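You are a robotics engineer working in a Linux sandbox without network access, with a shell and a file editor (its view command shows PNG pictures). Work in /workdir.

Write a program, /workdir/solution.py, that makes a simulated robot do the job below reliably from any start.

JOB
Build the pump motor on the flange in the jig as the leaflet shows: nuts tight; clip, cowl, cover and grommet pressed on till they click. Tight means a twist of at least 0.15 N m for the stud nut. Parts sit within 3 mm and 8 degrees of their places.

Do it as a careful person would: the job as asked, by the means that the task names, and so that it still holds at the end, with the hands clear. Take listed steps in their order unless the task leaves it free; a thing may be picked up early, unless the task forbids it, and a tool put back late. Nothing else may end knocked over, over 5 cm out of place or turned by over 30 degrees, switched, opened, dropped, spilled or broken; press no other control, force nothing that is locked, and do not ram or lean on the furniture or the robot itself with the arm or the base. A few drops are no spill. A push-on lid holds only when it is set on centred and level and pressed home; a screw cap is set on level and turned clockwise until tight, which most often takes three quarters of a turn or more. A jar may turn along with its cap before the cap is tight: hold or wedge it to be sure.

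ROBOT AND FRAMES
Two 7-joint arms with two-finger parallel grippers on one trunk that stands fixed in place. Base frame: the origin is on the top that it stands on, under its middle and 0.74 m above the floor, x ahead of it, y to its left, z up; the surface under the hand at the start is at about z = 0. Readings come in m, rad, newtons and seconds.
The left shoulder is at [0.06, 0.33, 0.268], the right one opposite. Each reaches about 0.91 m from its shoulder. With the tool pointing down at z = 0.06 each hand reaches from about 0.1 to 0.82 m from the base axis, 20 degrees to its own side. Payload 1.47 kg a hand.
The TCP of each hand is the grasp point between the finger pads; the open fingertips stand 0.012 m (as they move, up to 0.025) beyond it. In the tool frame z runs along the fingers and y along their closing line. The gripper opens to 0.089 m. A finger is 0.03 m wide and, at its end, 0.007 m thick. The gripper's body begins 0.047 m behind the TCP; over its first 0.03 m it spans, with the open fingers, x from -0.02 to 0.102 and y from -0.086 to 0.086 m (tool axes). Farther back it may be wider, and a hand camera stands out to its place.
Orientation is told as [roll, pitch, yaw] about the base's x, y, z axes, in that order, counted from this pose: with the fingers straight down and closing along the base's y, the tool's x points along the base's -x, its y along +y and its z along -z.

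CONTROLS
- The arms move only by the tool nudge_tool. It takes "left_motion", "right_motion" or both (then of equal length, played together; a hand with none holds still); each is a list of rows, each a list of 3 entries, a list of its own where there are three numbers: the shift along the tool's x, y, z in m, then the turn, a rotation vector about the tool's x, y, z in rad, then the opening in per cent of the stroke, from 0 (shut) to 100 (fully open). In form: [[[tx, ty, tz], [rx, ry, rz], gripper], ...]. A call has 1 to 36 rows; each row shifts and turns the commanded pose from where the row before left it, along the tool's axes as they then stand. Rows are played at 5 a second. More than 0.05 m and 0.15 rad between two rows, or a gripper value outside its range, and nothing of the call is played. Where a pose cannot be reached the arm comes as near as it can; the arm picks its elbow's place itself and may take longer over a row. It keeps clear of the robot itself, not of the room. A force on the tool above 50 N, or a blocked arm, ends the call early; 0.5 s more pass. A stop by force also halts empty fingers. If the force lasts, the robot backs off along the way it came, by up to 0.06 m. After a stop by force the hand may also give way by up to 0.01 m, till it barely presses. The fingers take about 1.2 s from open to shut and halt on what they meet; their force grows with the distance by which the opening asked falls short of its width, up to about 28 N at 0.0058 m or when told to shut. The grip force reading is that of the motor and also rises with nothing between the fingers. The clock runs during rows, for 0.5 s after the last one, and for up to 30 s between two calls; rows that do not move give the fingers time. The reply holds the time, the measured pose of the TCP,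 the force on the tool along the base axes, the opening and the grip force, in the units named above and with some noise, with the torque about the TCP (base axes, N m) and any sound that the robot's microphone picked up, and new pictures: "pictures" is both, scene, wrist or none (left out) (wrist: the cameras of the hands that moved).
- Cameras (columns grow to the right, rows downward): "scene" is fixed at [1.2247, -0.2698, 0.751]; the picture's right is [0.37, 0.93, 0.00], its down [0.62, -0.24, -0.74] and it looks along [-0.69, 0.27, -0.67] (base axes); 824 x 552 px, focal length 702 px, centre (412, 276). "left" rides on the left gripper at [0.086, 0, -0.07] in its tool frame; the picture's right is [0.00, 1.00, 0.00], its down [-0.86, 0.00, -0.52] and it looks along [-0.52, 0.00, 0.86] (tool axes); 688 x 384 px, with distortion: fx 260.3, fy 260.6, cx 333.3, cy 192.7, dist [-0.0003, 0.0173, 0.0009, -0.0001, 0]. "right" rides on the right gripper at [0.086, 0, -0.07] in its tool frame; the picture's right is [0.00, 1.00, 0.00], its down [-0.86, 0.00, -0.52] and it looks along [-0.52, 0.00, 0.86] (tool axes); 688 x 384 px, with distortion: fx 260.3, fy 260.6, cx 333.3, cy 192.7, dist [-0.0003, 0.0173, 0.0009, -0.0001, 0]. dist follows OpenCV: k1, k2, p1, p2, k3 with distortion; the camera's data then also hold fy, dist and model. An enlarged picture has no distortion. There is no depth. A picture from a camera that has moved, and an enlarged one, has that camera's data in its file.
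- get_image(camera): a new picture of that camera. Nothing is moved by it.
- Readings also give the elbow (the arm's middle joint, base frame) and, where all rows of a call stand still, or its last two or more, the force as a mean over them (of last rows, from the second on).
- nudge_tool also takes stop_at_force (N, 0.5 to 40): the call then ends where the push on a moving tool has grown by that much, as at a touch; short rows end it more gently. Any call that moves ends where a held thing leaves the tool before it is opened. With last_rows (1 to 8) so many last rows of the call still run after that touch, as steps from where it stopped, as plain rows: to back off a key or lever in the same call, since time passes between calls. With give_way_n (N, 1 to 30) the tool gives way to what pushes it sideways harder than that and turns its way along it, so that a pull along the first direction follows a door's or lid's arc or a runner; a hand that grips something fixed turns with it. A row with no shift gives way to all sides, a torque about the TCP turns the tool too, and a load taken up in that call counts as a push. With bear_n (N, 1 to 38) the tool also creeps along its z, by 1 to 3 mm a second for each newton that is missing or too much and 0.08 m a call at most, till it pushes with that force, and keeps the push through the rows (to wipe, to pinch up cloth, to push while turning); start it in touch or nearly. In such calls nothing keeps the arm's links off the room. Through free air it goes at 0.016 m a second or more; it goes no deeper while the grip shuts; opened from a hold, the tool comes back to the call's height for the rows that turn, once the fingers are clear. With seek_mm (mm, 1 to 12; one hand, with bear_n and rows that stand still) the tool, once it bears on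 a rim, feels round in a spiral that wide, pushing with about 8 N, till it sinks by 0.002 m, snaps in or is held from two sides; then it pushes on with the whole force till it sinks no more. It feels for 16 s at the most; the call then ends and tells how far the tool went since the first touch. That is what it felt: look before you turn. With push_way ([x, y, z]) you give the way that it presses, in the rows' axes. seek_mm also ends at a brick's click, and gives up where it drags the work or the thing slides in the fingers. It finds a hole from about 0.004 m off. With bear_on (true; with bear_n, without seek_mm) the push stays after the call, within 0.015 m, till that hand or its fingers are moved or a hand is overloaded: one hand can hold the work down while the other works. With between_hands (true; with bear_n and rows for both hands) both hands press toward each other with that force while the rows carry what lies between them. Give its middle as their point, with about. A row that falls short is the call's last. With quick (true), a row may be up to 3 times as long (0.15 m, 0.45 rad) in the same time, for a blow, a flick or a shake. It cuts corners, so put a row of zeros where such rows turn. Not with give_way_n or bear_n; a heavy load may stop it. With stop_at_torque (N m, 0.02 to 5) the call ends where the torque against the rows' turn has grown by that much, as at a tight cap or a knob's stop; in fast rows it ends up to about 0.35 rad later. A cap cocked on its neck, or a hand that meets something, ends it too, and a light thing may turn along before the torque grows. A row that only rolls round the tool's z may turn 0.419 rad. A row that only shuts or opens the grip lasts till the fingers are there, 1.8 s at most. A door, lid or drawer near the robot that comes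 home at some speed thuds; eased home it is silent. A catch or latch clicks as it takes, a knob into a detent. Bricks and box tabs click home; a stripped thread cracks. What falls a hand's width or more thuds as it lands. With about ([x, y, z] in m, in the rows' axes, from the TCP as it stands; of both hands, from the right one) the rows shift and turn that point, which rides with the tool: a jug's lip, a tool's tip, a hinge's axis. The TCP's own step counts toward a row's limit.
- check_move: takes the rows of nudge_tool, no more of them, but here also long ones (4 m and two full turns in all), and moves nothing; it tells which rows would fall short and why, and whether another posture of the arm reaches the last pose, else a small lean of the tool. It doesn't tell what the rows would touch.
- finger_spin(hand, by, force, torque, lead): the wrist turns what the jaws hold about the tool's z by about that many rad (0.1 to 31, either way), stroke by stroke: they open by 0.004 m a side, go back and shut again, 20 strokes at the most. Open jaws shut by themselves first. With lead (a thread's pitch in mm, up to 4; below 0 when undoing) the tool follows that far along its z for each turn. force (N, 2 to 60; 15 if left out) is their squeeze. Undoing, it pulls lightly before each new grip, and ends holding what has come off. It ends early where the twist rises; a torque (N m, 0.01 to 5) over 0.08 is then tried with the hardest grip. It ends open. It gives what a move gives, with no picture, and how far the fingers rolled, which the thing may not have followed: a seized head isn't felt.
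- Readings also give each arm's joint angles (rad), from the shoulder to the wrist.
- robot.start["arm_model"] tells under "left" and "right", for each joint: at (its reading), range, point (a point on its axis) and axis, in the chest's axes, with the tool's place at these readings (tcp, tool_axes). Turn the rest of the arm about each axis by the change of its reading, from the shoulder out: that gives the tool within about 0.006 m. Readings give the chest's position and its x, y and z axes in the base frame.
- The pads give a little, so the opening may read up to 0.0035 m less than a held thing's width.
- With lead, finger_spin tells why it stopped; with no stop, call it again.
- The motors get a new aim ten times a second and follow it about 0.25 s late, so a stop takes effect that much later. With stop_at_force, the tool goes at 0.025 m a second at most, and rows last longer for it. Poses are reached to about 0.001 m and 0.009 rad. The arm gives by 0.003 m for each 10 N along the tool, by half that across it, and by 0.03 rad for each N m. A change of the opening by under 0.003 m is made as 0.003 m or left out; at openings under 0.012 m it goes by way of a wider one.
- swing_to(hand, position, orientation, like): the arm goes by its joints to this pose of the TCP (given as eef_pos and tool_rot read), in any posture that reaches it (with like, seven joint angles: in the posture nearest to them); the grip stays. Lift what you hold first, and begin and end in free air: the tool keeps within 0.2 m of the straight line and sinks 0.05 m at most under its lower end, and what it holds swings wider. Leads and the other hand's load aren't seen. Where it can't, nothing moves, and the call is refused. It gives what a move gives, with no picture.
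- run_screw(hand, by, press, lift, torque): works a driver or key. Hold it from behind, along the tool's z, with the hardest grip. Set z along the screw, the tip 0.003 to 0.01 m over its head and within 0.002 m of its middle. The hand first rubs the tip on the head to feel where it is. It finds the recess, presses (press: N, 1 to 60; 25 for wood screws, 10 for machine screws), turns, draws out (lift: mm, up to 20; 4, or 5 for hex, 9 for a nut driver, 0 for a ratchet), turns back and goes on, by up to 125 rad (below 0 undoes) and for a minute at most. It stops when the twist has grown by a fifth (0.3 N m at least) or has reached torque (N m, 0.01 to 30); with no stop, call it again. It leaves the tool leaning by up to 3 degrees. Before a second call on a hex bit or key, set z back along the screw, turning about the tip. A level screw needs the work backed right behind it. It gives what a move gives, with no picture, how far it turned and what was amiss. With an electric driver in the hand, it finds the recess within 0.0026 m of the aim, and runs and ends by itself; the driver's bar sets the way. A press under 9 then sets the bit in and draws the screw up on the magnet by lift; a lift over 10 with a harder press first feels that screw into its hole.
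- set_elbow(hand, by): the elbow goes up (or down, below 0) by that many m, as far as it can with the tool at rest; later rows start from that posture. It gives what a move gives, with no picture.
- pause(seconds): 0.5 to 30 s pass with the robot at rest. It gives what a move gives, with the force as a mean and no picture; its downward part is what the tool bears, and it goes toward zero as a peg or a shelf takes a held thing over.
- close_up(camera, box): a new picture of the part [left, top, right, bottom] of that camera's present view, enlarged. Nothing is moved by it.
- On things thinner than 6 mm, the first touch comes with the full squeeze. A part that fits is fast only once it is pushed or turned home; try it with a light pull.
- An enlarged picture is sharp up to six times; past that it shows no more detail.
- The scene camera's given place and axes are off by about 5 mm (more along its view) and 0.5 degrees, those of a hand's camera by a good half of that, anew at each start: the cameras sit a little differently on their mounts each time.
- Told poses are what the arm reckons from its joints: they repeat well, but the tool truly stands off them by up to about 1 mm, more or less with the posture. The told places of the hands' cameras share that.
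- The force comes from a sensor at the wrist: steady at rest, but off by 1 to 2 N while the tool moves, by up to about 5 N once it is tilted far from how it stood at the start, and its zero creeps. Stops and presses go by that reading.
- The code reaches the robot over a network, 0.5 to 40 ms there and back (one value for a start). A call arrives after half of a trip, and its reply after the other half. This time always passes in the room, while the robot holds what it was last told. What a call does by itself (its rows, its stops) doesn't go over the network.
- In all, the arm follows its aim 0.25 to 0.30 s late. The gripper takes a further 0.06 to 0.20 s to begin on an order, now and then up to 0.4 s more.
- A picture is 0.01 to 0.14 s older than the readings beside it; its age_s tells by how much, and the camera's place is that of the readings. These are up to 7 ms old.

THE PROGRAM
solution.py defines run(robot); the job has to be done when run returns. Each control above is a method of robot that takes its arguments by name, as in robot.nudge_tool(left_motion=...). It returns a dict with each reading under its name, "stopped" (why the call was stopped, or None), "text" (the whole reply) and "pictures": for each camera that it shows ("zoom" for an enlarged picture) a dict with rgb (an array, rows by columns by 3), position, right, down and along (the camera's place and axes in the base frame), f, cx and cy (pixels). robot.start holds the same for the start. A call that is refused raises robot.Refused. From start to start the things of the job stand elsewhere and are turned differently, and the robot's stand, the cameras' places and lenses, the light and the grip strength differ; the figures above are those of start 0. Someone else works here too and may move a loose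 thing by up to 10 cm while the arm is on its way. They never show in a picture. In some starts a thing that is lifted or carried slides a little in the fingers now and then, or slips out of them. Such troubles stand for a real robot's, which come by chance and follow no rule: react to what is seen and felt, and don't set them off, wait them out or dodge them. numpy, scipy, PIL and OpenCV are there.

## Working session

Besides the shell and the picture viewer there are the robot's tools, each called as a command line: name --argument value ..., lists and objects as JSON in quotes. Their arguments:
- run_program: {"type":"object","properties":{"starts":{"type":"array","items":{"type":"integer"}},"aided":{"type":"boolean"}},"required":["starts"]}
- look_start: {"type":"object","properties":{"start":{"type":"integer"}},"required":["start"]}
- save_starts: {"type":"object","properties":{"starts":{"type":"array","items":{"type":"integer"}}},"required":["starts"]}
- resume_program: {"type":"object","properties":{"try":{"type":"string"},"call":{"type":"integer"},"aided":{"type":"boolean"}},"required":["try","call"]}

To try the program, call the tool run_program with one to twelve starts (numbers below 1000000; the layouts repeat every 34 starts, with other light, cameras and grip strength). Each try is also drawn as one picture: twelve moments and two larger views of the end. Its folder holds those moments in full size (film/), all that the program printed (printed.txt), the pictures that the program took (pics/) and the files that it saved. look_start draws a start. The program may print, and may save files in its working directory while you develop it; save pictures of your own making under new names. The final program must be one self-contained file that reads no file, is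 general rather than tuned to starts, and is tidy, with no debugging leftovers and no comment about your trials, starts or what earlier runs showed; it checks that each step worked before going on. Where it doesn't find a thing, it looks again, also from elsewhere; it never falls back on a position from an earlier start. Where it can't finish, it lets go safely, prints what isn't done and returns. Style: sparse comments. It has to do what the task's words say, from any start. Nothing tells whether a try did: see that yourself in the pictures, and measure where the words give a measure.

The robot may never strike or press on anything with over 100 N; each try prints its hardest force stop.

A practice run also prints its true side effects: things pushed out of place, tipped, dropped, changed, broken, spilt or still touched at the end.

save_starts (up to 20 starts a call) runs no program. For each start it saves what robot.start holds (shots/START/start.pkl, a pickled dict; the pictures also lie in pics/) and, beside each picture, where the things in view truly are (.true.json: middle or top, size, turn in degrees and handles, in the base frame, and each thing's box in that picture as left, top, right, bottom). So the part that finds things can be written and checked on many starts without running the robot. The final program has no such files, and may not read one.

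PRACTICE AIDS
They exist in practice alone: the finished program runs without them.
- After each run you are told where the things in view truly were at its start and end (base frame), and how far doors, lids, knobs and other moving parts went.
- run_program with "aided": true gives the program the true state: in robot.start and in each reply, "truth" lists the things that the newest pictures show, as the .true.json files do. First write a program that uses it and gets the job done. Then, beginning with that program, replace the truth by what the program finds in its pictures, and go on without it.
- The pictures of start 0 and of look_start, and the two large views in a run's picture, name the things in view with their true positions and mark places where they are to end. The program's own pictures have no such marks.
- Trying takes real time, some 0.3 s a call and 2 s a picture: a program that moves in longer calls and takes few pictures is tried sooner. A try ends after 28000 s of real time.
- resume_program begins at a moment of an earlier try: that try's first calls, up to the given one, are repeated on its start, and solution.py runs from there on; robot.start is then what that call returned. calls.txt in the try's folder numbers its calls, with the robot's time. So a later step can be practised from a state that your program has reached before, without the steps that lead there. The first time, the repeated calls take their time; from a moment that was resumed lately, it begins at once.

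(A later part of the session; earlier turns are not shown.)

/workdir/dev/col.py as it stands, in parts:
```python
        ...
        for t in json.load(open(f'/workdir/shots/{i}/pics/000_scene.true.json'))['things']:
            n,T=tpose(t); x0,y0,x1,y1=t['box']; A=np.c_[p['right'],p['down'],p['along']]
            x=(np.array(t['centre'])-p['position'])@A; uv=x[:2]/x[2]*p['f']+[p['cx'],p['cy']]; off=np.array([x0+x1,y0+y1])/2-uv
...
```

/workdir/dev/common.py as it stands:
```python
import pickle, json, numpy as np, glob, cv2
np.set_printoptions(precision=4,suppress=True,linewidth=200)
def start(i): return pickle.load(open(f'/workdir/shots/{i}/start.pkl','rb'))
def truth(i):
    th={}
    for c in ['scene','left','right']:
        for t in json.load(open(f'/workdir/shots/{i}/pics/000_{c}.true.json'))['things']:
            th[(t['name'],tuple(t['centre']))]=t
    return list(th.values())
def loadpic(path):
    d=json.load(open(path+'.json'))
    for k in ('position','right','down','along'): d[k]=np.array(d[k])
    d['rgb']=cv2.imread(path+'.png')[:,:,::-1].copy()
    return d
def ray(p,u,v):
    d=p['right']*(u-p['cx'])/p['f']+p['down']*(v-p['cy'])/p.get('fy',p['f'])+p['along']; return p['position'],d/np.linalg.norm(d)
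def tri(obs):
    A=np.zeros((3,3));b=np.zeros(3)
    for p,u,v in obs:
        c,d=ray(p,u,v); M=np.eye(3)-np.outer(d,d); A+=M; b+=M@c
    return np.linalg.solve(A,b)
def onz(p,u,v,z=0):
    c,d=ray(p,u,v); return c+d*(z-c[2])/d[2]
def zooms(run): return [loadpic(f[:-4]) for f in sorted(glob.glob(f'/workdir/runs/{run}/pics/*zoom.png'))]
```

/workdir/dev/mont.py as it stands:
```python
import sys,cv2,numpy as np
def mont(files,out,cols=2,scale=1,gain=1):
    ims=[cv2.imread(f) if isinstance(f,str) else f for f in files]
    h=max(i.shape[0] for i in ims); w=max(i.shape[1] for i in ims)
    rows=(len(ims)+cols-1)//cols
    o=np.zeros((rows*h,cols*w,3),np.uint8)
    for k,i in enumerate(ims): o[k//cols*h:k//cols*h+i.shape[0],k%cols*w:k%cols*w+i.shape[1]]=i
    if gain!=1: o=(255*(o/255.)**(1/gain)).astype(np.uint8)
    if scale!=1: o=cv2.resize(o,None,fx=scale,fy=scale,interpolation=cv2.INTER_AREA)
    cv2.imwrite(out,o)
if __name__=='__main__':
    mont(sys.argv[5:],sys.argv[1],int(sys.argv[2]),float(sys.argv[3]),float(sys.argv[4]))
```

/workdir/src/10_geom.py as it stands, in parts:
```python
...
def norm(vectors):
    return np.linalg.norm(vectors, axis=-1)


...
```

```bash
cd /workdir && sed -i "s/            n,T=tpose(t); x0,y0,x1,y1=t\['box'\]/            if 'box' not in t: continue\n            n,T=tpose(t); x0,y0,x1,y1=t['box']/" dev/col.py && cd dev && python3 col.py; cd ..; python3 dev/mont.py pics/m0.png 3 0.75 1 shots/{1,2,3,5,6,7,8,9,10}/pics/000_scene.png; python3 dev/mont.py pics/m1.png 3 0.75 1 shots/{11,12,13,14,15,16,17,18,19}/pics/000_scene.png
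```

```text
0 [ 91. 113.  93.] [-0.22 -0.19] 0.52 []
1 [ 97. 124. 111.] [-0.25 -0.11] 0.48 [array([114., 145., 131.]), array([139., 176., 154.])]
2 [ 80. 101.  87.] [-0.23 -0.15] 0.55 [array([120., 145., 119.]), array([117., 143., 122.])]
3 [ 89. 114. 107.] [-0.25 -0.06] 0.53 [array([ 92., 123., 116.]), array([ 91., 120., 110.])]
4 [111. 136. 112.] [-0.2  -0.19] 0.25 [array([105., 131., 110.]), array([102., 129., 108.])]
5 [ 85. 112.  98.] [-0.28 -0.13] 0.46 [array([ 92., 115.,  98.]), array([ 86., 108.,  94.])]
6 [ 92. 118. 101.] [-0.25 -0.16] 0.53 [array([ 86., 112.,  96.]), array([104., 135., 116.])]
7 [ 89. 112.  93.] [-0.23 -0.19] 0.5 [array([ 85., 110.,  95.]), array([103., 126., 102.])]
8 [ 90. 116. 100.] [-0.25 -0.15] 0.32 [array([111., 148., 132.]), array([117., 156., 137.])]
9 [ 89. 119. 110.] [-0.29 -0.08] 0.48 [array([ 86., 115., 106.]), array([ 83., 128., 123.])]
10 [104. 134. 113.] [-0.25 -0.17] 0.42 [array([124., 154., 130.]), array([111., 142., 121.])]
11 [ 77. 100.  86.] [-0.26 -0.15] 0.47 [array([ 87., 112.,  96.]), array([ 94., 115.,  95.])]
12 [ 99. 132. 114.] [-0.29 -0.15] 0.43 [array([101., 132., 114.]), array([ 91., 121., 103.])]
13 [111. 137. 109.] [-0.21 -0.23] 0.44 [array([142., 175., 143.]), array([107., 135., 114.])]
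14 [103. 130. 112.] [-0.23 -0.15] 0.51 [array([100., 129., 112.]), array([114., 144., 128.])]
15 [ 84. 104.  84.] [-0.21 -0.21] 0.37 [array([ 94., 114.,  94.]), array([108., 134., 111.])]
16 [105. 130. 107.] [-0.21 -0.19] 0.51 [array([104., 130., 109.]), array([114., 139., 114.])]
17 [ 96. 125. 114.] [-0.26 -0.09] 0.34 [array([ 90., 114., 100.]), array([103., 143., 133.])]
18 [106. 133. 113.] [-0.23 -0.16] 0.5 [array([ 97., 121., 100.]), array([118., 147., 121.])]
19 [ 80. 104.  93.] [-0.26 -0.11] 0.46 [array([ 95., 125., 110.]), array([ 98., 127., 111.])]
black side   117 [ 0.17  0.06 -1.39] [-0.01 -0.02 -2.03] [ 0.26  0.14 -0.85]
black top    137 [ 0.25  0.11 -0.94] [ 0.16  0.03 -1.44] [ 0.35  0.14 -0.49]
blue side    20 [-0.07  0.64 -0.75] [-0.41  0.39 -1.  ] [ 0.05  0.79 -0.49]
blue top     2 [ 0.13  0.32 -0.15] [ 0.09  0.29 -0.25] [ 0.17  0.36 -0.05]
brass side   78 [ 0.36 -0.73 -0.71] [ 0.29 -1.06 -0.97] [ 0.44 -0.58 -0.46]
brass top    78 [ 0.44 -0.48  0.2 ] [ 0.35 -0.57 -0.24] [ 0.48 -0.26  0.55]
copper side  20 [ 0.56 -0.04 -1.44] [ 0.36 -0.15 -1.89] [ 1.03  0.11 -1.15]
copper top   20 [ 0.47 -0.04 -0.99] [ 0.2 -0.2 -1.4] [ 0.66  0.05 -0.8 ]
green side   19 [-0.62 -0.35 -0.44] [-0.67 -0.4  -0.58] [-0.49 -0.3  -0.18]
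green top    19 [-0.33 -0.22  0.12] [-0.38 -0.27  0.09] [-0.14 -0.18  0.17]
orange top   40 [ 0.68 -0.12  0.  ] [ 0.55 -0.21 -0.14] [0.77 0.04 0.18]
red side     28 [ 1.41 -0.01 -1.27] [ 1.22 -0.17 -1.56] [ 1.53  0.1  -0.64]
red top      39 [ 1.18  0.06 -0.64] [ 0.99  0.01 -0.85] [ 1.44  0.1  -0.39]
ribbed side  20 [ 0.06  0.05 -0.86] [-0.01  0.01 -1.14] [ 0.15  0.13 -0.69]
ribbed top   19 [ 0.21  0.12 -0.21] [ 0.19  0.1  -0.36] [0.23 0.14 0.09]
steel side   295 [ 0.17  0.07 -0.32] [ 0.03 -0.02 -0.89] [0.26 0.14 0.25]
steel top    339 [0.24 0.12 0.12] [ 0.14 -0.01 -0.24] [0.42 0.14 0.66]
teal side    222 [-0.47  0.   -0.78] [-0.74 -0.04 -1.42] [-0.06  0.05 -0.31]
teal top     221 [-0.24  0.04 -0.38] [-0.76 -0.02 -1.15] [-0.03  0.08 -0.02]
white side   80 [ 0.23  0.08 -0.02] [ 0.1   0.01 -0.6 ] [0.27 0.11 0.32]
white top    79 [0.24 0.1  0.45] [ 0.17  0.05 -0.13] [0.26 0.14 0.69]
```

View /workdir/pics/m0.png

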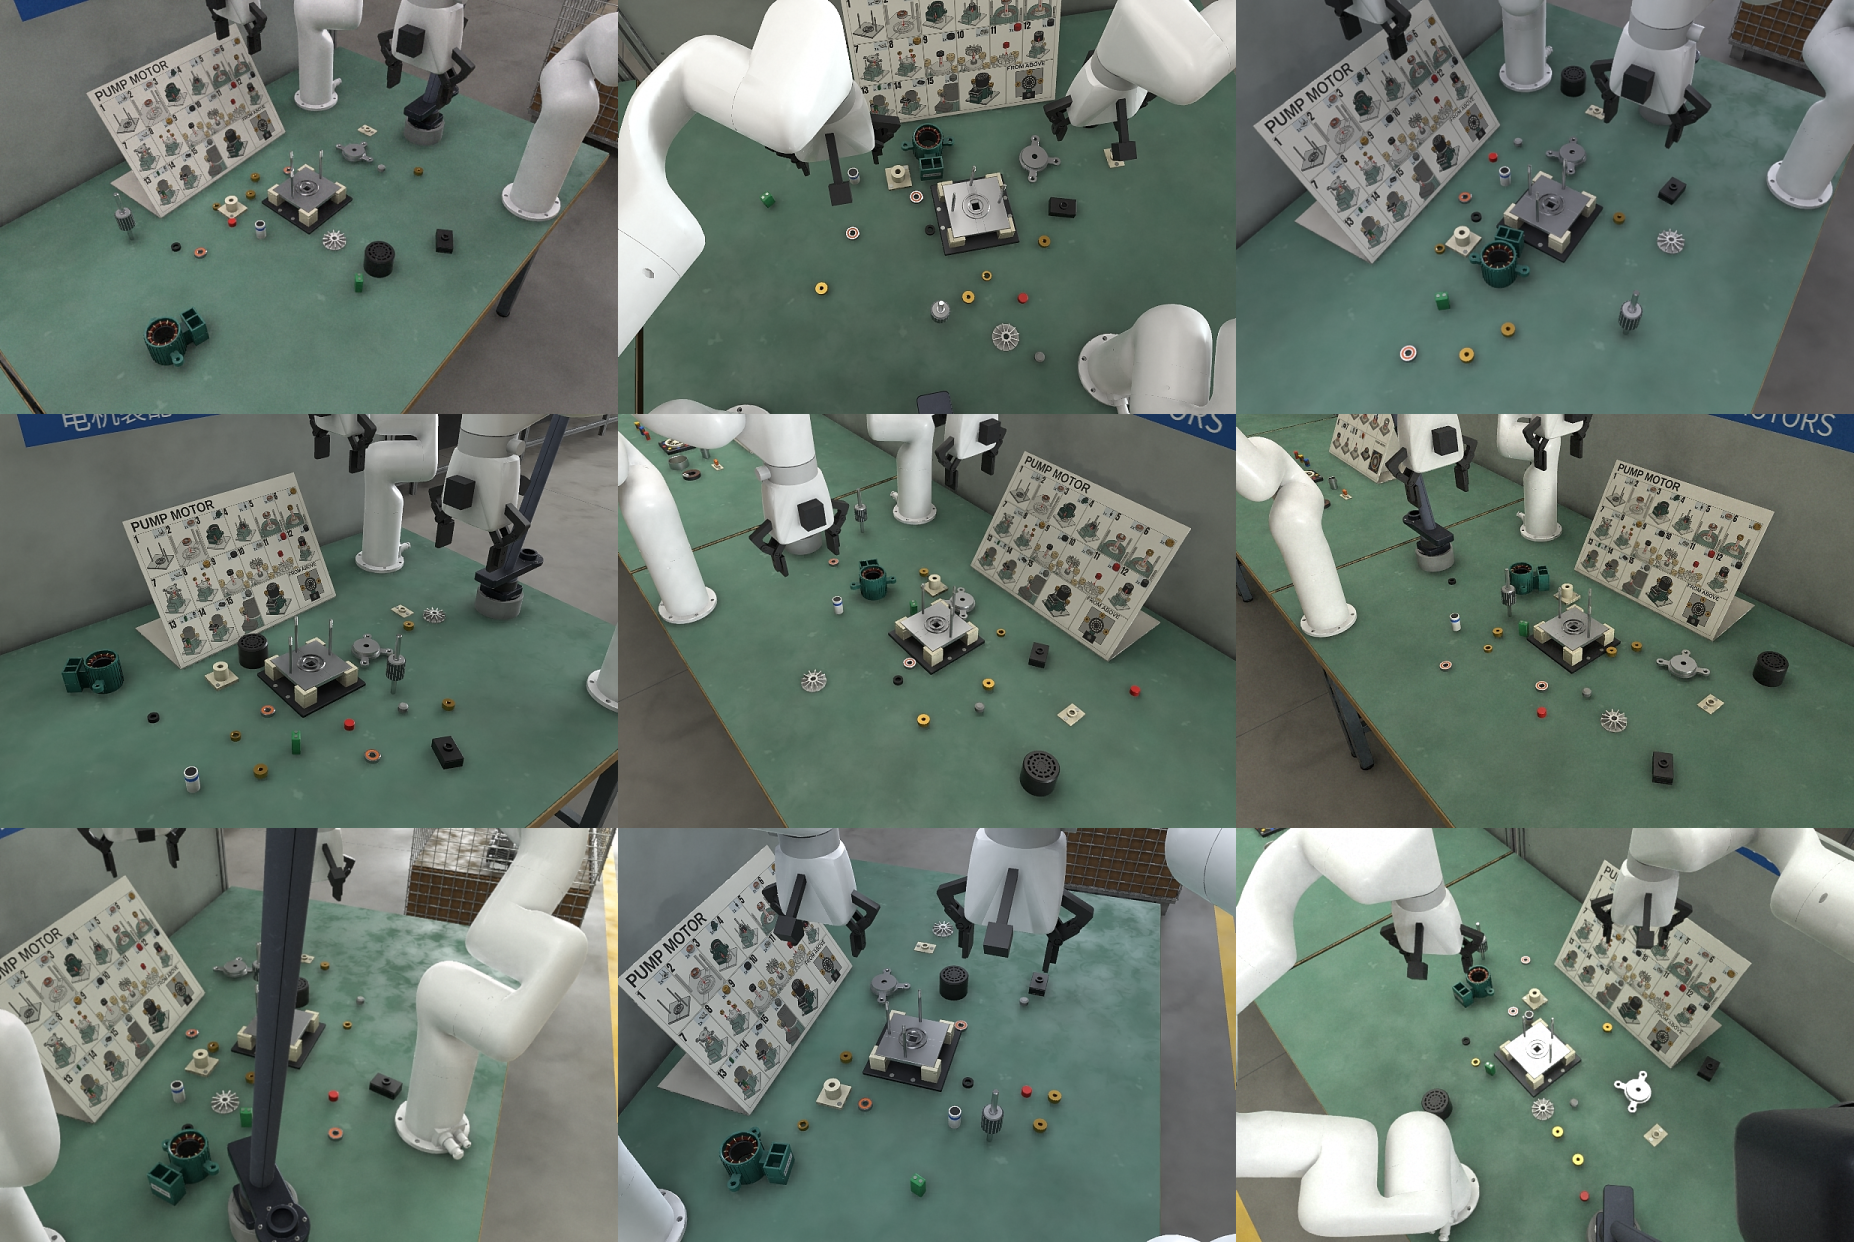

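View /workdir/pics/m1.png

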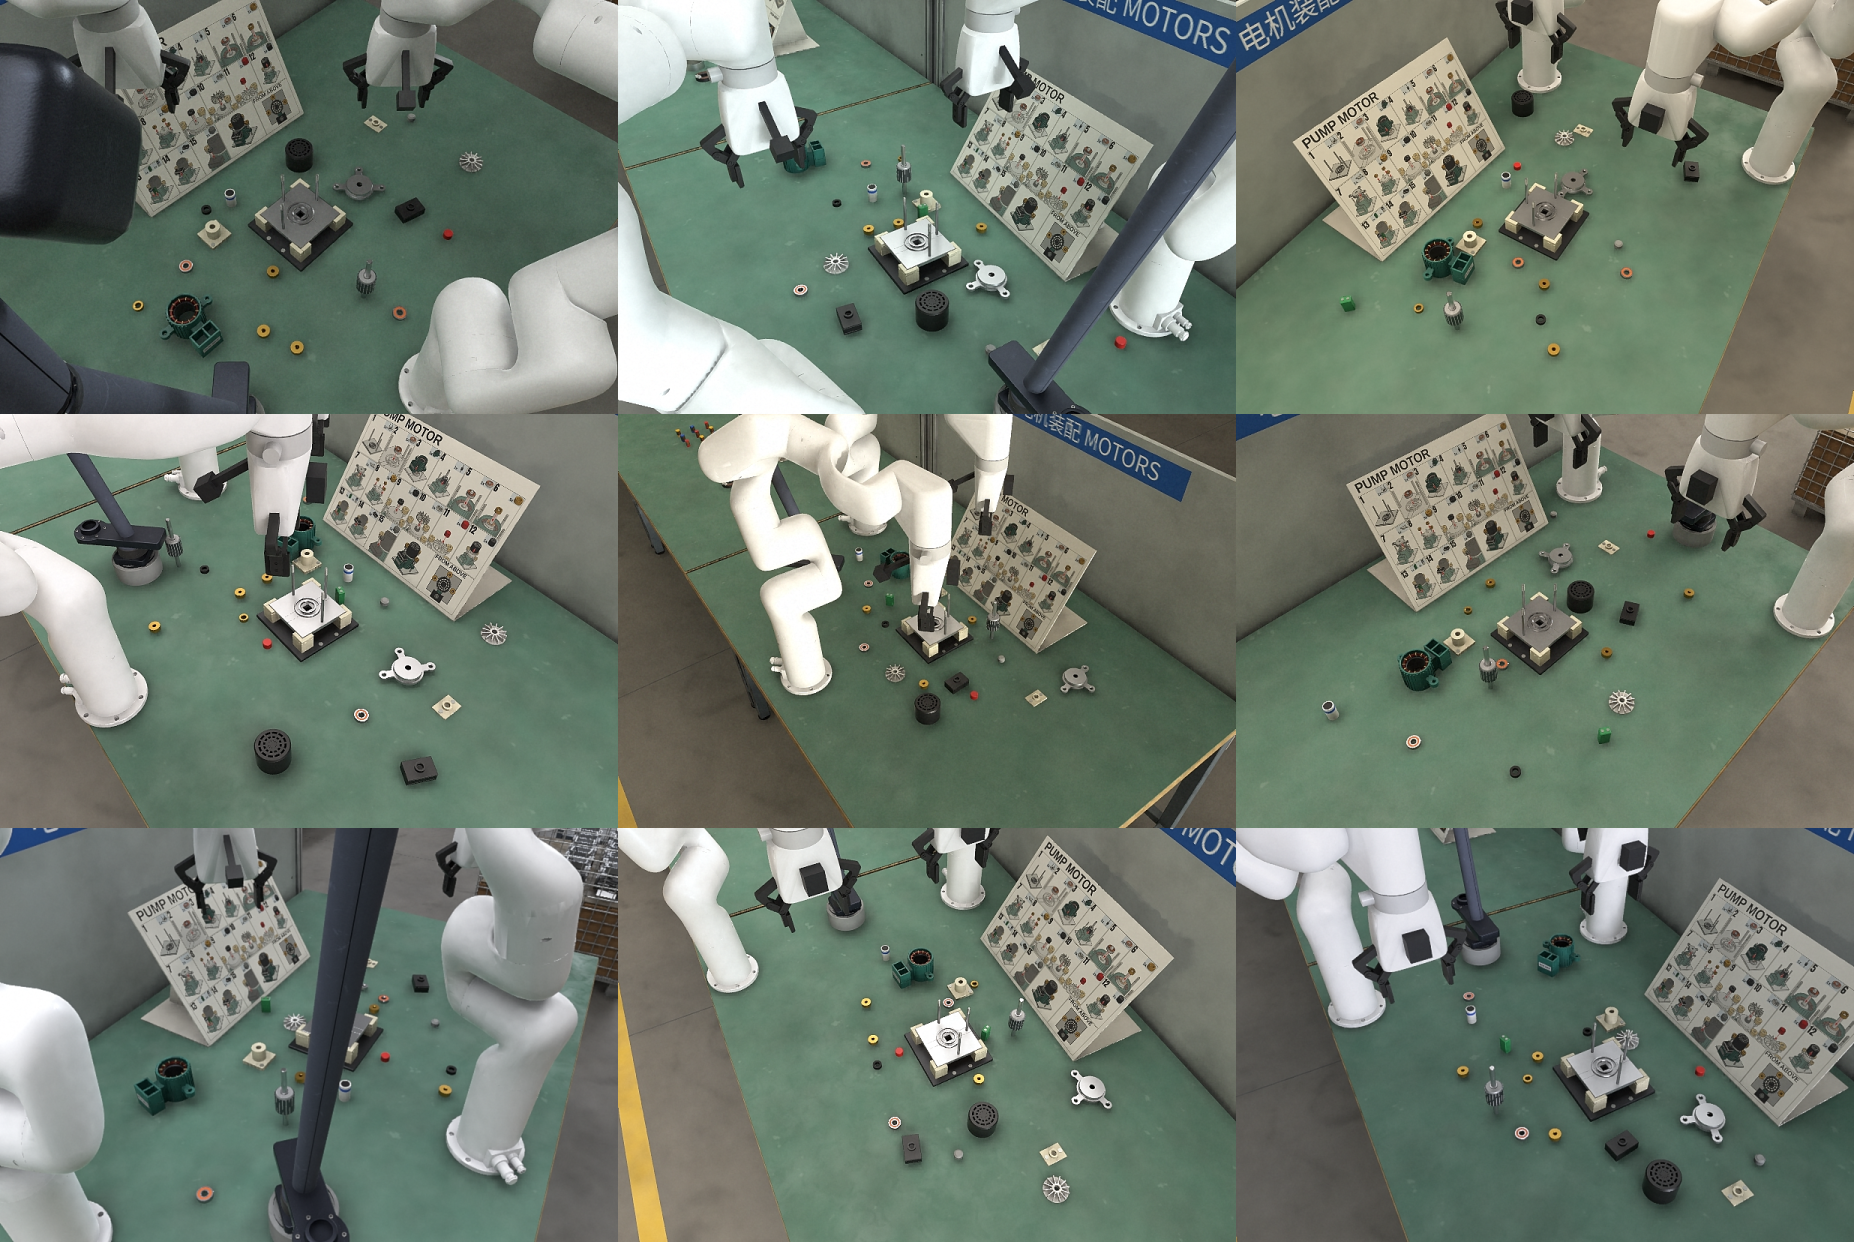

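```bash
cd /workdir/dev && python3 -c "
from common import *
s=start(4)
for side in ('left','right'):
    m=s['arm_model'][side]
    for k in m: print(side,k,np.array(m[k]))
print({k:v for k,v in s.items() if k not in ('pictures','arm_model','text','truth')})
print(s['pictures']['left'].keys())
for i in range(20):
    s=start(i); print(i,s['left_eef_pos'],s['left_tool_rot'],s['right_eef_pos'],np.round(s['left_joint angles'],1),np.round(s['right_joint angles'],1))
"; python3 mont.py ../pics/m0.png 2 1 1.3 ../shots/{5,8,12,14}/pics/000_scene.png
```

```text
left at [ 0.8901 -0.3194 -0.2393  2.1557 -0.0784  1.2968 -2.4583]
left range [[-3.0543  3.0543]
 [-2.0246  2.0595]
 [-3.0543  3.0543]
 [-0.0524  3.1591]
 [-3.0543  3.0543]
 [-1.6581  3.1067]
 [-3.0543  3.0543]]
left point [[0.06   0.33   0.    ]
 [0.06   0.33   0.    ]
 [0.0021 0.4015 0.2782]
 [0.0423 0.3717 0.2942]
 [0.3179 0.1549 0.2762]
 [0.3179 0.1549 0.2762]
 [0.377  0.1069 0.1793]]
left axis [[ 0.      0.     -1.    ]
 [ 0.7771  0.6294  0.    ]
 [ 0.1976 -0.244  -0.9495]
 [ 0.6134  0.7863 -0.0744]
 [-0.7466  0.608   0.2699]
 [ 0.6317  0.7752  0.001 ]
 [-0.0012 -0.0003  1.    ]]
left slides [False False False False False False False]
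left tcp [0.3771 0.107  0.0295]
left tool_axes [[-1.      0.0003 -0.0012]
 [ 0.0003  1.      0.0003]
 [ 0.0012  0.0003 -1.    ]]
right at [ 1.4476 -0.8994 -0.729   2.0932 -0.5608  1.7682 -2.3243]
right range [[-3.0543  3.0543]
 [-2.0246  2.0595]
 [-3.0543  3.0543]
 [-0.0524  3.1591]
 [-3.0543  3.0543]
 [-1.6581  3.1067]
 [-3.0543  3.0543]]
right point [[ 0.06   -0.33    0.    ]
 [ 0.06   -0.33    0.    ]
 [ 0.0318 -0.5577  0.1823]
 [ 0.0695 -0.5378  0.213 ]
 [ 0.3204 -0.3302  0.3444]
 [ 0.3204 -0.3302  0.3444]
 [ 0.3723 -0.2748  0.2473]]
right axis [[ 0.      0.      1.    ]
 [-0.9924  0.123   0.    ]
 [-0.0963 -0.777   0.6221]
 [-0.6892  0.503   0.5215]
 [ 0.6704  0.7157  0.1957]
 [-0.7298  0.6836 -0.0001]
 [-0.0002 -0.0004 -1.    ]]
right slides [False False False False False False False]
right tcp [ 0.3723 -0.2748  0.0975]
right tool_axes [[-1.     -0.0008  0.0002]
 [-0.0008  1.     -0.0004]
 [-0.0002 -0.0004 -1.    ]]
{'stopped': None, 'time_s': 0.0, 'left_eef_pos': [0.3771, 0.107, 0.2972], 'left_tool_rot': [0.0, -0.002, 0.0], 'left_ft_force': [0.0, 0.0, 0.0], 'left_wrist_torque': [0.0, 0.0, 0.0], 'left_opening': 0.0887, 'left_finger_force': 0.0, 'left_joint angles': [0.89, -0.319, -0.239, 2.155, -0.079, 1.297, -2.457], 'left_elbow': [0.0421, 0.372, 0.5621], 'right_eef_pos': [0.3727, -0.2749, 0.3656], 'right_tool_rot': [0.0, 0.0, 0.002], 'right_ft_force': [0.0, 0.0, 0.0], 'right_wrist_torque': [0.0, 0.0, 0.0], 'right_opening': 0.0887, 'right_finger_force': 0.0, 'right_joint angles': [1.447, -0.899, -0.73, 2.093, -0.56, 1.768, -2.325], 'right_elbow': [0.07, -0.5381, 0.4808], 'chest position': [-0.0, 0.0001, 0.2679], 'chest axes': [[1.0, 0.0004, 0.0], [-0.0004, 1.0, 0.0], [0.0, 0.0, 1.0]]}
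dict_keys(['position', 'right', 'down', 'along', 'f', 'cx', 'cy', 'fy', 'dist', 'model', 'age_s', 'rgb'])
0 [0.2827, 0.6639, 0.3545] [0.002, -0.002, -0.003] [0.4597, -0.0523, 0.3636] [-1.6 -0.3  0.5  1.9  0.2  1.5  2. ] [ 0.5  0.   0.1  1.6 -0.   1.5 -2.5]
1 [0.3553, 0.1641, 0.3588] [0.0, -0.002, -0.002] [0.3938, -0.2437, 0.3307] [ 1.1 -0.5 -0.4  2.1 -0.2  1.5 -2.4] [ 0.6 -0.5 -0.3  2.2 -0.1  1.4 -2.8]
2 [0.3848, 0.0739, 0.3572] [0.0, 0.0, 0.0] [0.4121, -0.3136, 0.2794] [ 0.7 -0.2 -0.   1.9 -0.   1.5 -2.5] [ 1.1 -0.7 -0.8  2.3 -0.5  1.4 -2.6]
3 [0.3821, 0.0868, 0.2962] [0.0, 0.0, 0.0] [0.4591, -0.3437, 0.3239] [ 0.8 -0.3 -0.2  2.1 -0.   1.3 -2.5] [-1.  -0.4  0.8  2.   0.3  1.4  2.8]
4 [0.3771, 0.107, 0.2972] [0.0, -0.002, 0.0] [0.3727, -0.2749, 0.3656] [ 0.9 -0.3 -0.2  2.2 -0.1  1.3 -2.5] [ 1.4 -0.9 -0.7  2.1 -0.6  1.8 -2.3]
5 [0.3601, 0.1546, 0.3176] [0.0, 0.0, -0.002] [0.3621, -0.1493, 0.3799] [ 1.1 -0.5 -0.4  2.2 -0.2  1.4 -2.4] [ 1.  -0.4 -0.3  2.  -0.1  1.6 -2.5]
6 [0.4194, 0.1971, 0.3074] [0.002, -0.002, 0.0] [0.4276, -0.1748, 0.2791] [ 0.7 -0.3 -0.3  2.1 -0.1  1.3 -2.7] [ 1.4 -0.4 -0.9  2.2 -0.4  1.3 -2.4]
7 [0.3738, 0.1171, 0.3712] [0.0, 0.0, 0.0] [0.36, -0.1552, 0.375] [ 1.1 -0.4 -0.4  2.  -0.1  1.5 -2.4] [ 1.1 -0.5 -0.4  2.  -0.2  1.6 -2.4]
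8 [0.4624, 0.0216, 0.3777] [0.002, 0.002, 0.0] [0.5493, -0.3302, 0.2163] [ 0.4  0.1  0.3  1.5 -0.   1.6 -2.5] [ 1.8 -0.8 -1.5  1.9 -0.8  1.4 -2.6]
9 [0.436, 0.1557, 0.292] [0.0, -0.004, 0.0] [0.3738, -0.116, 0.3742] [ 1.2 -0.3 -0.7  2.1 -0.2  1.3 -2.6] [ 1.  -0.3 -0.3  1.9 -0.1  1.5 -2.5]
10 [0.3781, 0.3459, 0.3418] [0.0, 0.0, 0.002] [0.463, -0.0004, 0.3486] [ 1.3 -1.  -0.8  2.2 -0.7  1.8 -2.4] [ 0.5  0.2  0.2  1.5 -0.   1.5 -2.4]
11 [0.3709, 0.1257, 0.3645] [0.0, 0.0, 0.0] [0.4558, -0.2627, 0.2846] [ 0.8 -0.4 -0.1  2.  -0.1  1.5 -2.5] [ 1.5 -0.7 -1.1  2.1 -0.6  1.4 -2.5]
12 [0.417, 0.2017, 0.3038] [-0.002, 0.0, 0.0] [0.3573, -0.1602, 0.3234] [ 1.3 -0.5 -0.8  2.1 -0.3  1.4 -2.5] [ 0.9 -0.5 -0.3  2.2 -0.1  1.4 -2.5]
13 [0.4421, 0.1375, 0.2824] [0.0, 0.0, 0.0] [0.3571, -0.1606, 0.3355] [ 1.1 -0.2 -0.6  2.1 -0.1  1.3 -2.6] [ 0.8 -0.5 -0.2  2.2 -0.1  1.4 -2.5]
14 [0.389, 0.039, 0.3346] [0.002, 0.0, 0.0] [0.3761, -0.271, 0.3454] [ 0.7 -0.1  0.   1.9  0.   1.4 -2.4] [ 1.1 -0.7 -0.6  2.2 -0.4  1.6 -2.5]
15 [0.4629, -0.0069, 0.2889] [0.0, 0.0, 0.0] [0.3791, -0.3755, 0.3146] [ 0.5  0.2  0.2  1.7 -0.   1.3 -2.4] [-0.8 -0.6  0.5  2.3  0.3  1.4  2.7]
16 [0.3496, 0.1757, 0.3398] [0.0, -0.002, 0.0] [0.3728, -0.1203, 0.3619] [ 1.1 -0.6 -0.4  2.2 -0.2  1.5 -2.4] [ 0.9 -0.4 -0.3  2.  -0.1  1.5 -2.5]
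17 [0.463, 0.0095, 0.2959] [0.0, 0.0, 0.002] [0.4462, -0.4601, 0.283] [ 0.5  0.1  0.2  1.7 -0.   1.3 -2.4] [-1.2 -0.4  0.8  2.1  0.3  1.3  2.6]
18 [0.3714, 0.1242, 0.3788] [0.0, 0.0, 0.0] [0.3649, -0.1417, 0.3701] [ 0.9 -0.4 -0.2  1.9 -0.1  1.5 -2.5] [ 1.  -0.4 -0.3  2.  -0.1  1.5 -2.4]
19 [0.374, 0.116, 0.331] [0.0, 0.0, 0.0] [0.3898, -0.2491, 0.2917] [ 0.7 -0.3 -0.1  2.1 -0.   1.4 -2.5] [ 1.3 -0.7 -0.8  2.3 -0.5  1.5 -2.4]
```

View /workdir/pics/m0.png

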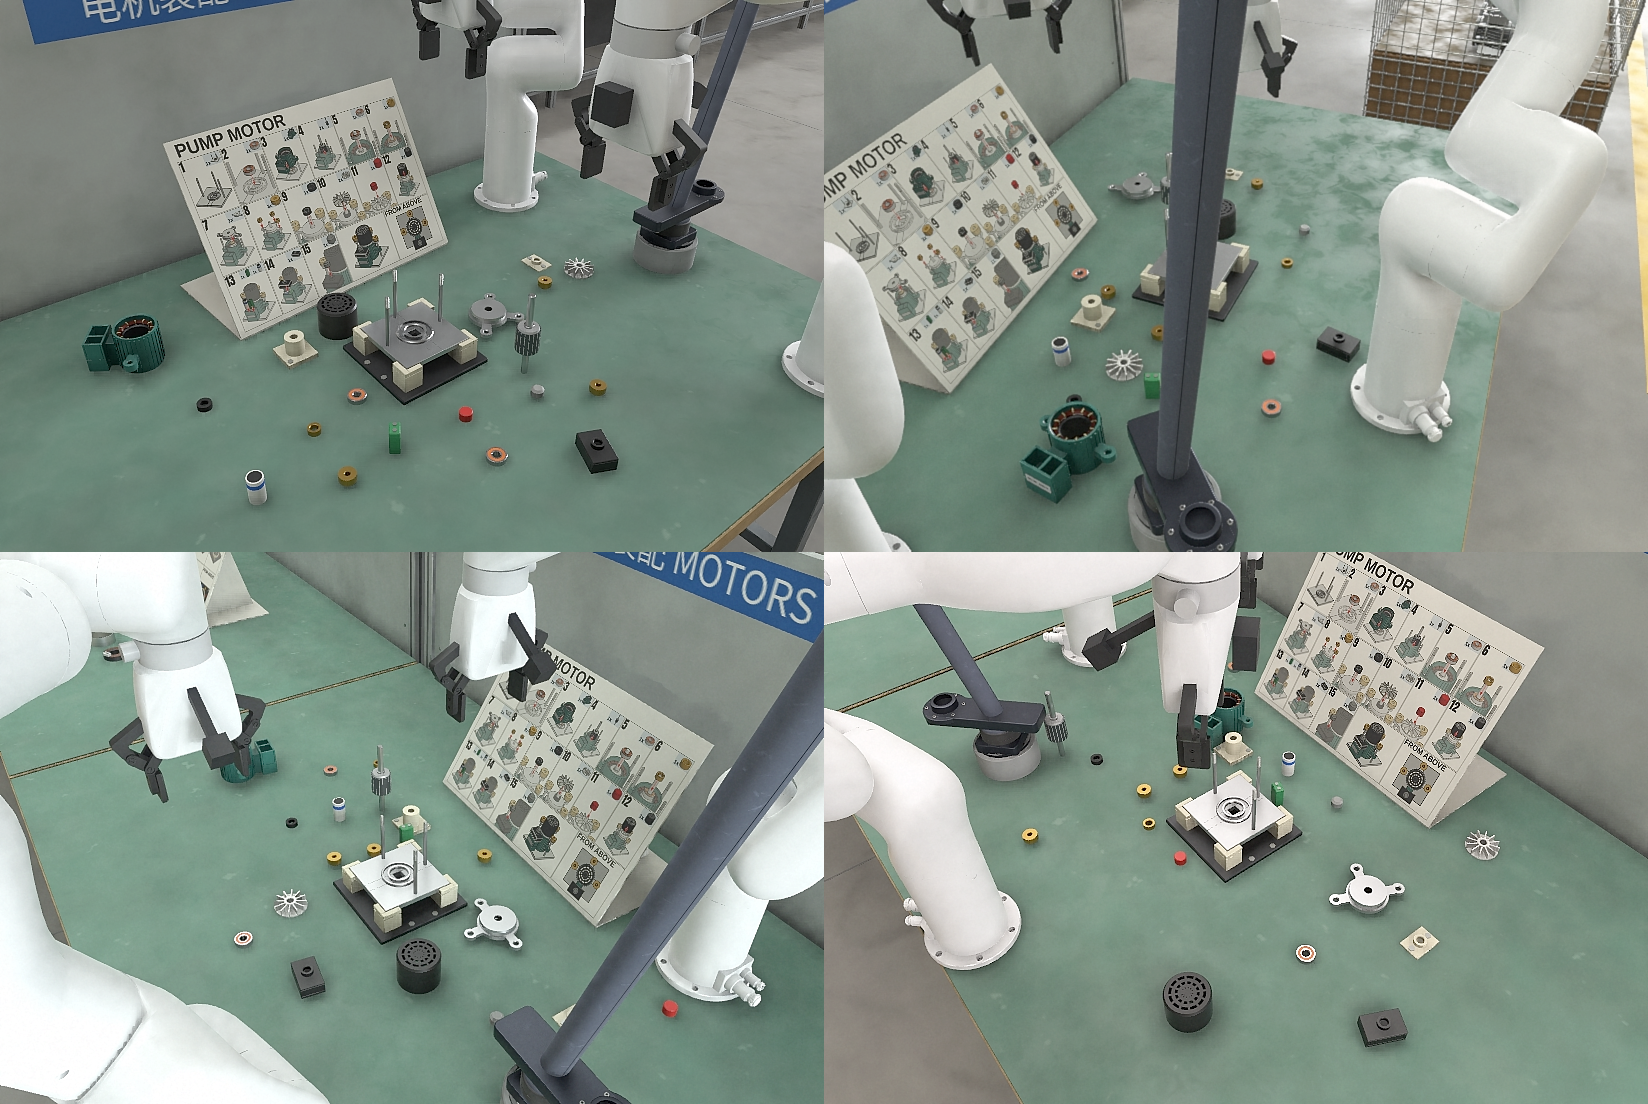

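```bash
cd /workdir/dev && cat > t1.py <<'E'
from common import *
P={i:start(i)['pictures']['scene'] for i in range(20)}
print('ring',tri([(P[5],706,185),(P[8],376,522),(P[14],119,151)]))
print('pole foot',tri([(P[5],683,200),(P[8],350,472),(P[12],556,513),(P[14],172,160)]))
print('front',tri([(P[5],636,214),(P[8],325,418),(P[12],511,465),(P[14],219,161)]))
for i,u,v in ((5,750,10),(12,824,128),(14,106,53)):
    c,d=ray(P[i],u,v); print('pole',c+d*(-c[1]/d[1]))
print('foot',onz(P[5],664,272),onz(P[14],183,228),onz(P[5],634,255),onz(P[5],695,258))
def leaf(i,BL,BR,T,back,wall):
    p=P[i]; a=onz(p,*BL); b=onz(p,*BR); x=(b-a)/np.linalg.norm(b-a); y=np.array([-x[1],x[0],0]); m=(a+b)/2; R=np.c_[x,y,[0,0,1]]
    print(i,'mid',m,'width',np.linalg.norm(b-a),'yaw',np.degrees(np.arctan2(x[1],x[0])))
    for uv,e in T:
        c,d=ray(p,*uv); q=a if e<0 else b; t=((q-c)@x)/(d@x); print('  top',(c+t*d-m)@R)
    print('  back',(onz(p,*back)-m)@R,'wall',[(onz(p,*w)-m)@R for w in wall])
    return m,R
for i,args,jig in ((5,((241,339),(448,243),[((163,143),-1),((393,78),1)],(180,287),[(0,320),(195,257),(480,165)]),(415,331)),
  (14,((430,137),(606,276),[((720,97),1)],(682,223),[(823,303),(670,205)]),(411,259)),
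  (8,((127,393),(274,217),[((170,63),1)],(60,380),[(300,80),(235,145)]),(372,270)),
  (12,((441,236),(605,374),[((714,191),1)],(668,316),[(420,110),(823,380),(350,60)]),(399,322))):
    m,R=leaf(i,*args); print('  jig',(onz(P[i],*jig,.042)-m)@R)
E
python3 t1.py; python3 mont.py ../pics/m0.png 2 1 1.3 ../shots/{15,4}/pics/000_scene.png ../shots/0/pics/000_{left,right}.png
```

```text
ring [-0.0823  0.002   0.1223]
pole foot [-0.0066  0.0038  0.1152]
front [ 0.0755 -0.0021  0.1128]
pole [-0.0964  0.      0.3993]
pole [-0.1283  0.      0.616 ]
pole [-0.0546  0.      0.2986]
foot [0.0392 0.0348 0.    ] [-0.0086 -0.0333  0.    ] [ 0.036  -0.0304  0.    ] [-0.0395  0.04    0.    ]
5 mid [ 0.4749 -0.246   0.    ] width 0.41863079994030716 yaw -176.73549731178414
  top [-0.2093  0.1514  0.2613]
  top [0.2093 0.1475 0.2618]
  back [-0.2149  0.1842  0.    ] wall [array([-0.4642,  0.2819,  0.    ]), array([-0.1532,  0.2516,  0.    ]), array([0.4801, 0.1897, 0.    ])]
  jig [-0.0377 -0.1944  0.042 ]
14 mid [0.5255 0.1008 0.    ] width 0.44024108457986766 yaw -45.6424631725966
  top [0.2201 0.1465 0.2656]
  back [ 0.2164  0.1892 -0.    ] wall [array([ 0.4554,  0.2182, -0.    ]), array([ 0.1759,  0.2085, -0.    ])]
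  jig [ 0.0384 -0.2424  0.042 ]
8 mid [0.481  0.0599 0.    ] width 0.4387046249758388 yaw -41.13002307180483
  top [0.2194 0.1488 0.2631]
  back [-0.2263  0.0997  0.    ] wall [array([0.7727, 0.2008, 0.    ]), array([0.4359, 0.1928, 0.    ])]
  jig [ 0.0772 -0.2368  0.042 ]
12 mid [ 0.408 -0.276  0.   ] width 0.420394250519961 yaw -178.6097448376801
  top [0.2102 0.1424 0.2658]
  back [0.1716 0.1769 0.    ] wall [array([-0.6627,  0.2554,  0.    ]), array([ 0.3929,  0.2569, -0.    ]), array([-1.0161,  0.2653,  0.    ])]
  jig [-0.0122 -0.2165  0.042 ]
```

View /workdir/pics/m0.png

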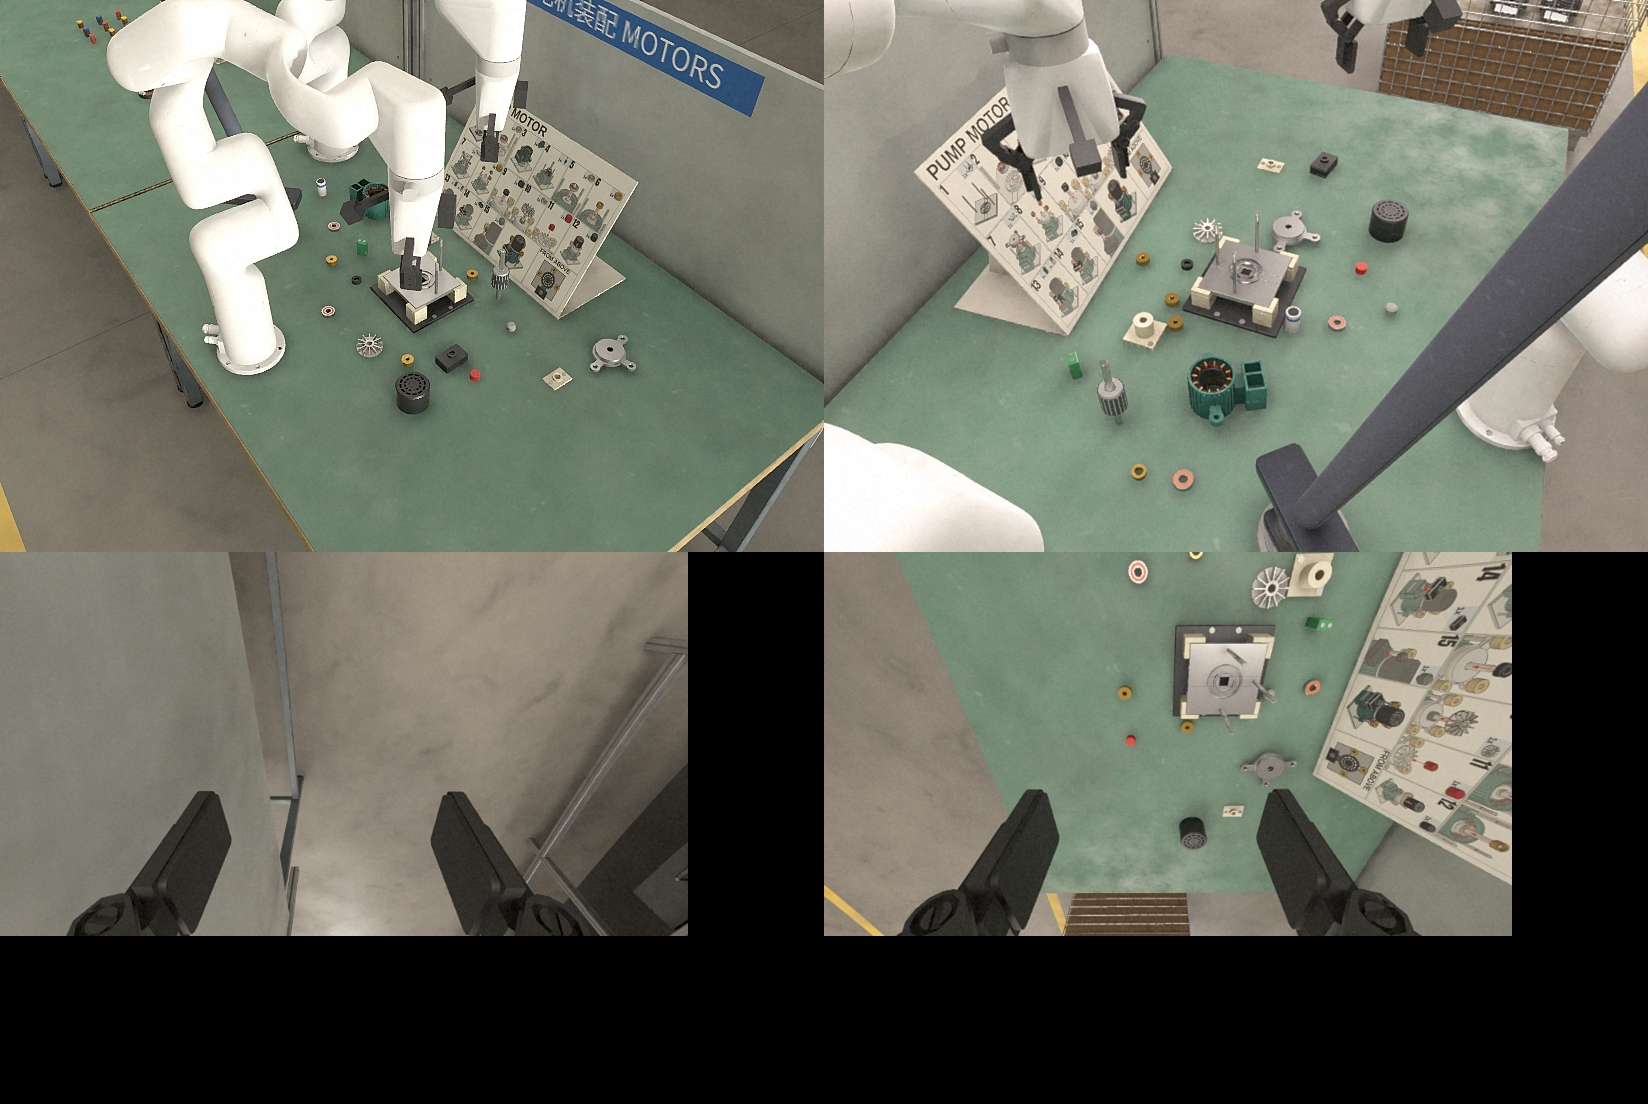

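```bash
cd /workdir/dev && cat > t1.py <<'E'
from common import *
p=start(15)['pictures']['scene']
a=onz(p,823,383); b=onz(p,615,238); x=(b-a)/np.linalg.norm(b-a); y=np.array([x[1],-x[0],0]); print(a,b,y)
for uv in ((823,86),(680,2),(823,75)):
    c,d=ray(p,*uv); print(c+d*((a-c)@y)/(d@y))
print((onz(p,557,317)-a)@y)
p=start(0)['pictures']['scene']
a=onz(p,823,318); b=onz(p,520,80); x=(b-a)/np.linalg.norm(b-a); y=np.array([x[1],-x[0],0]); print(a,b,y,(np.array(start(0)['left_eef_pos'])-a)@y,(onz(p,638,350)-a)@y)
E
python3 t1.py
```

```text
[ 1.1142 -0.2345  0.    ] [0.758  0.1127 0.    ] [0.698  0.7161 0.    ]
[ 0.966  -0.0901  0.5033]
[0.7678 0.1031 0.5346]
[ 0.9615 -0.0856  0.5187]
-0.26851653866773867
[0.7598 0.5747 0.    ] [-0.0944  0.5169  0.    ] [-0.0675  0.9977  0.    ] 0.12118075942773587 -0.29215139285051767
```

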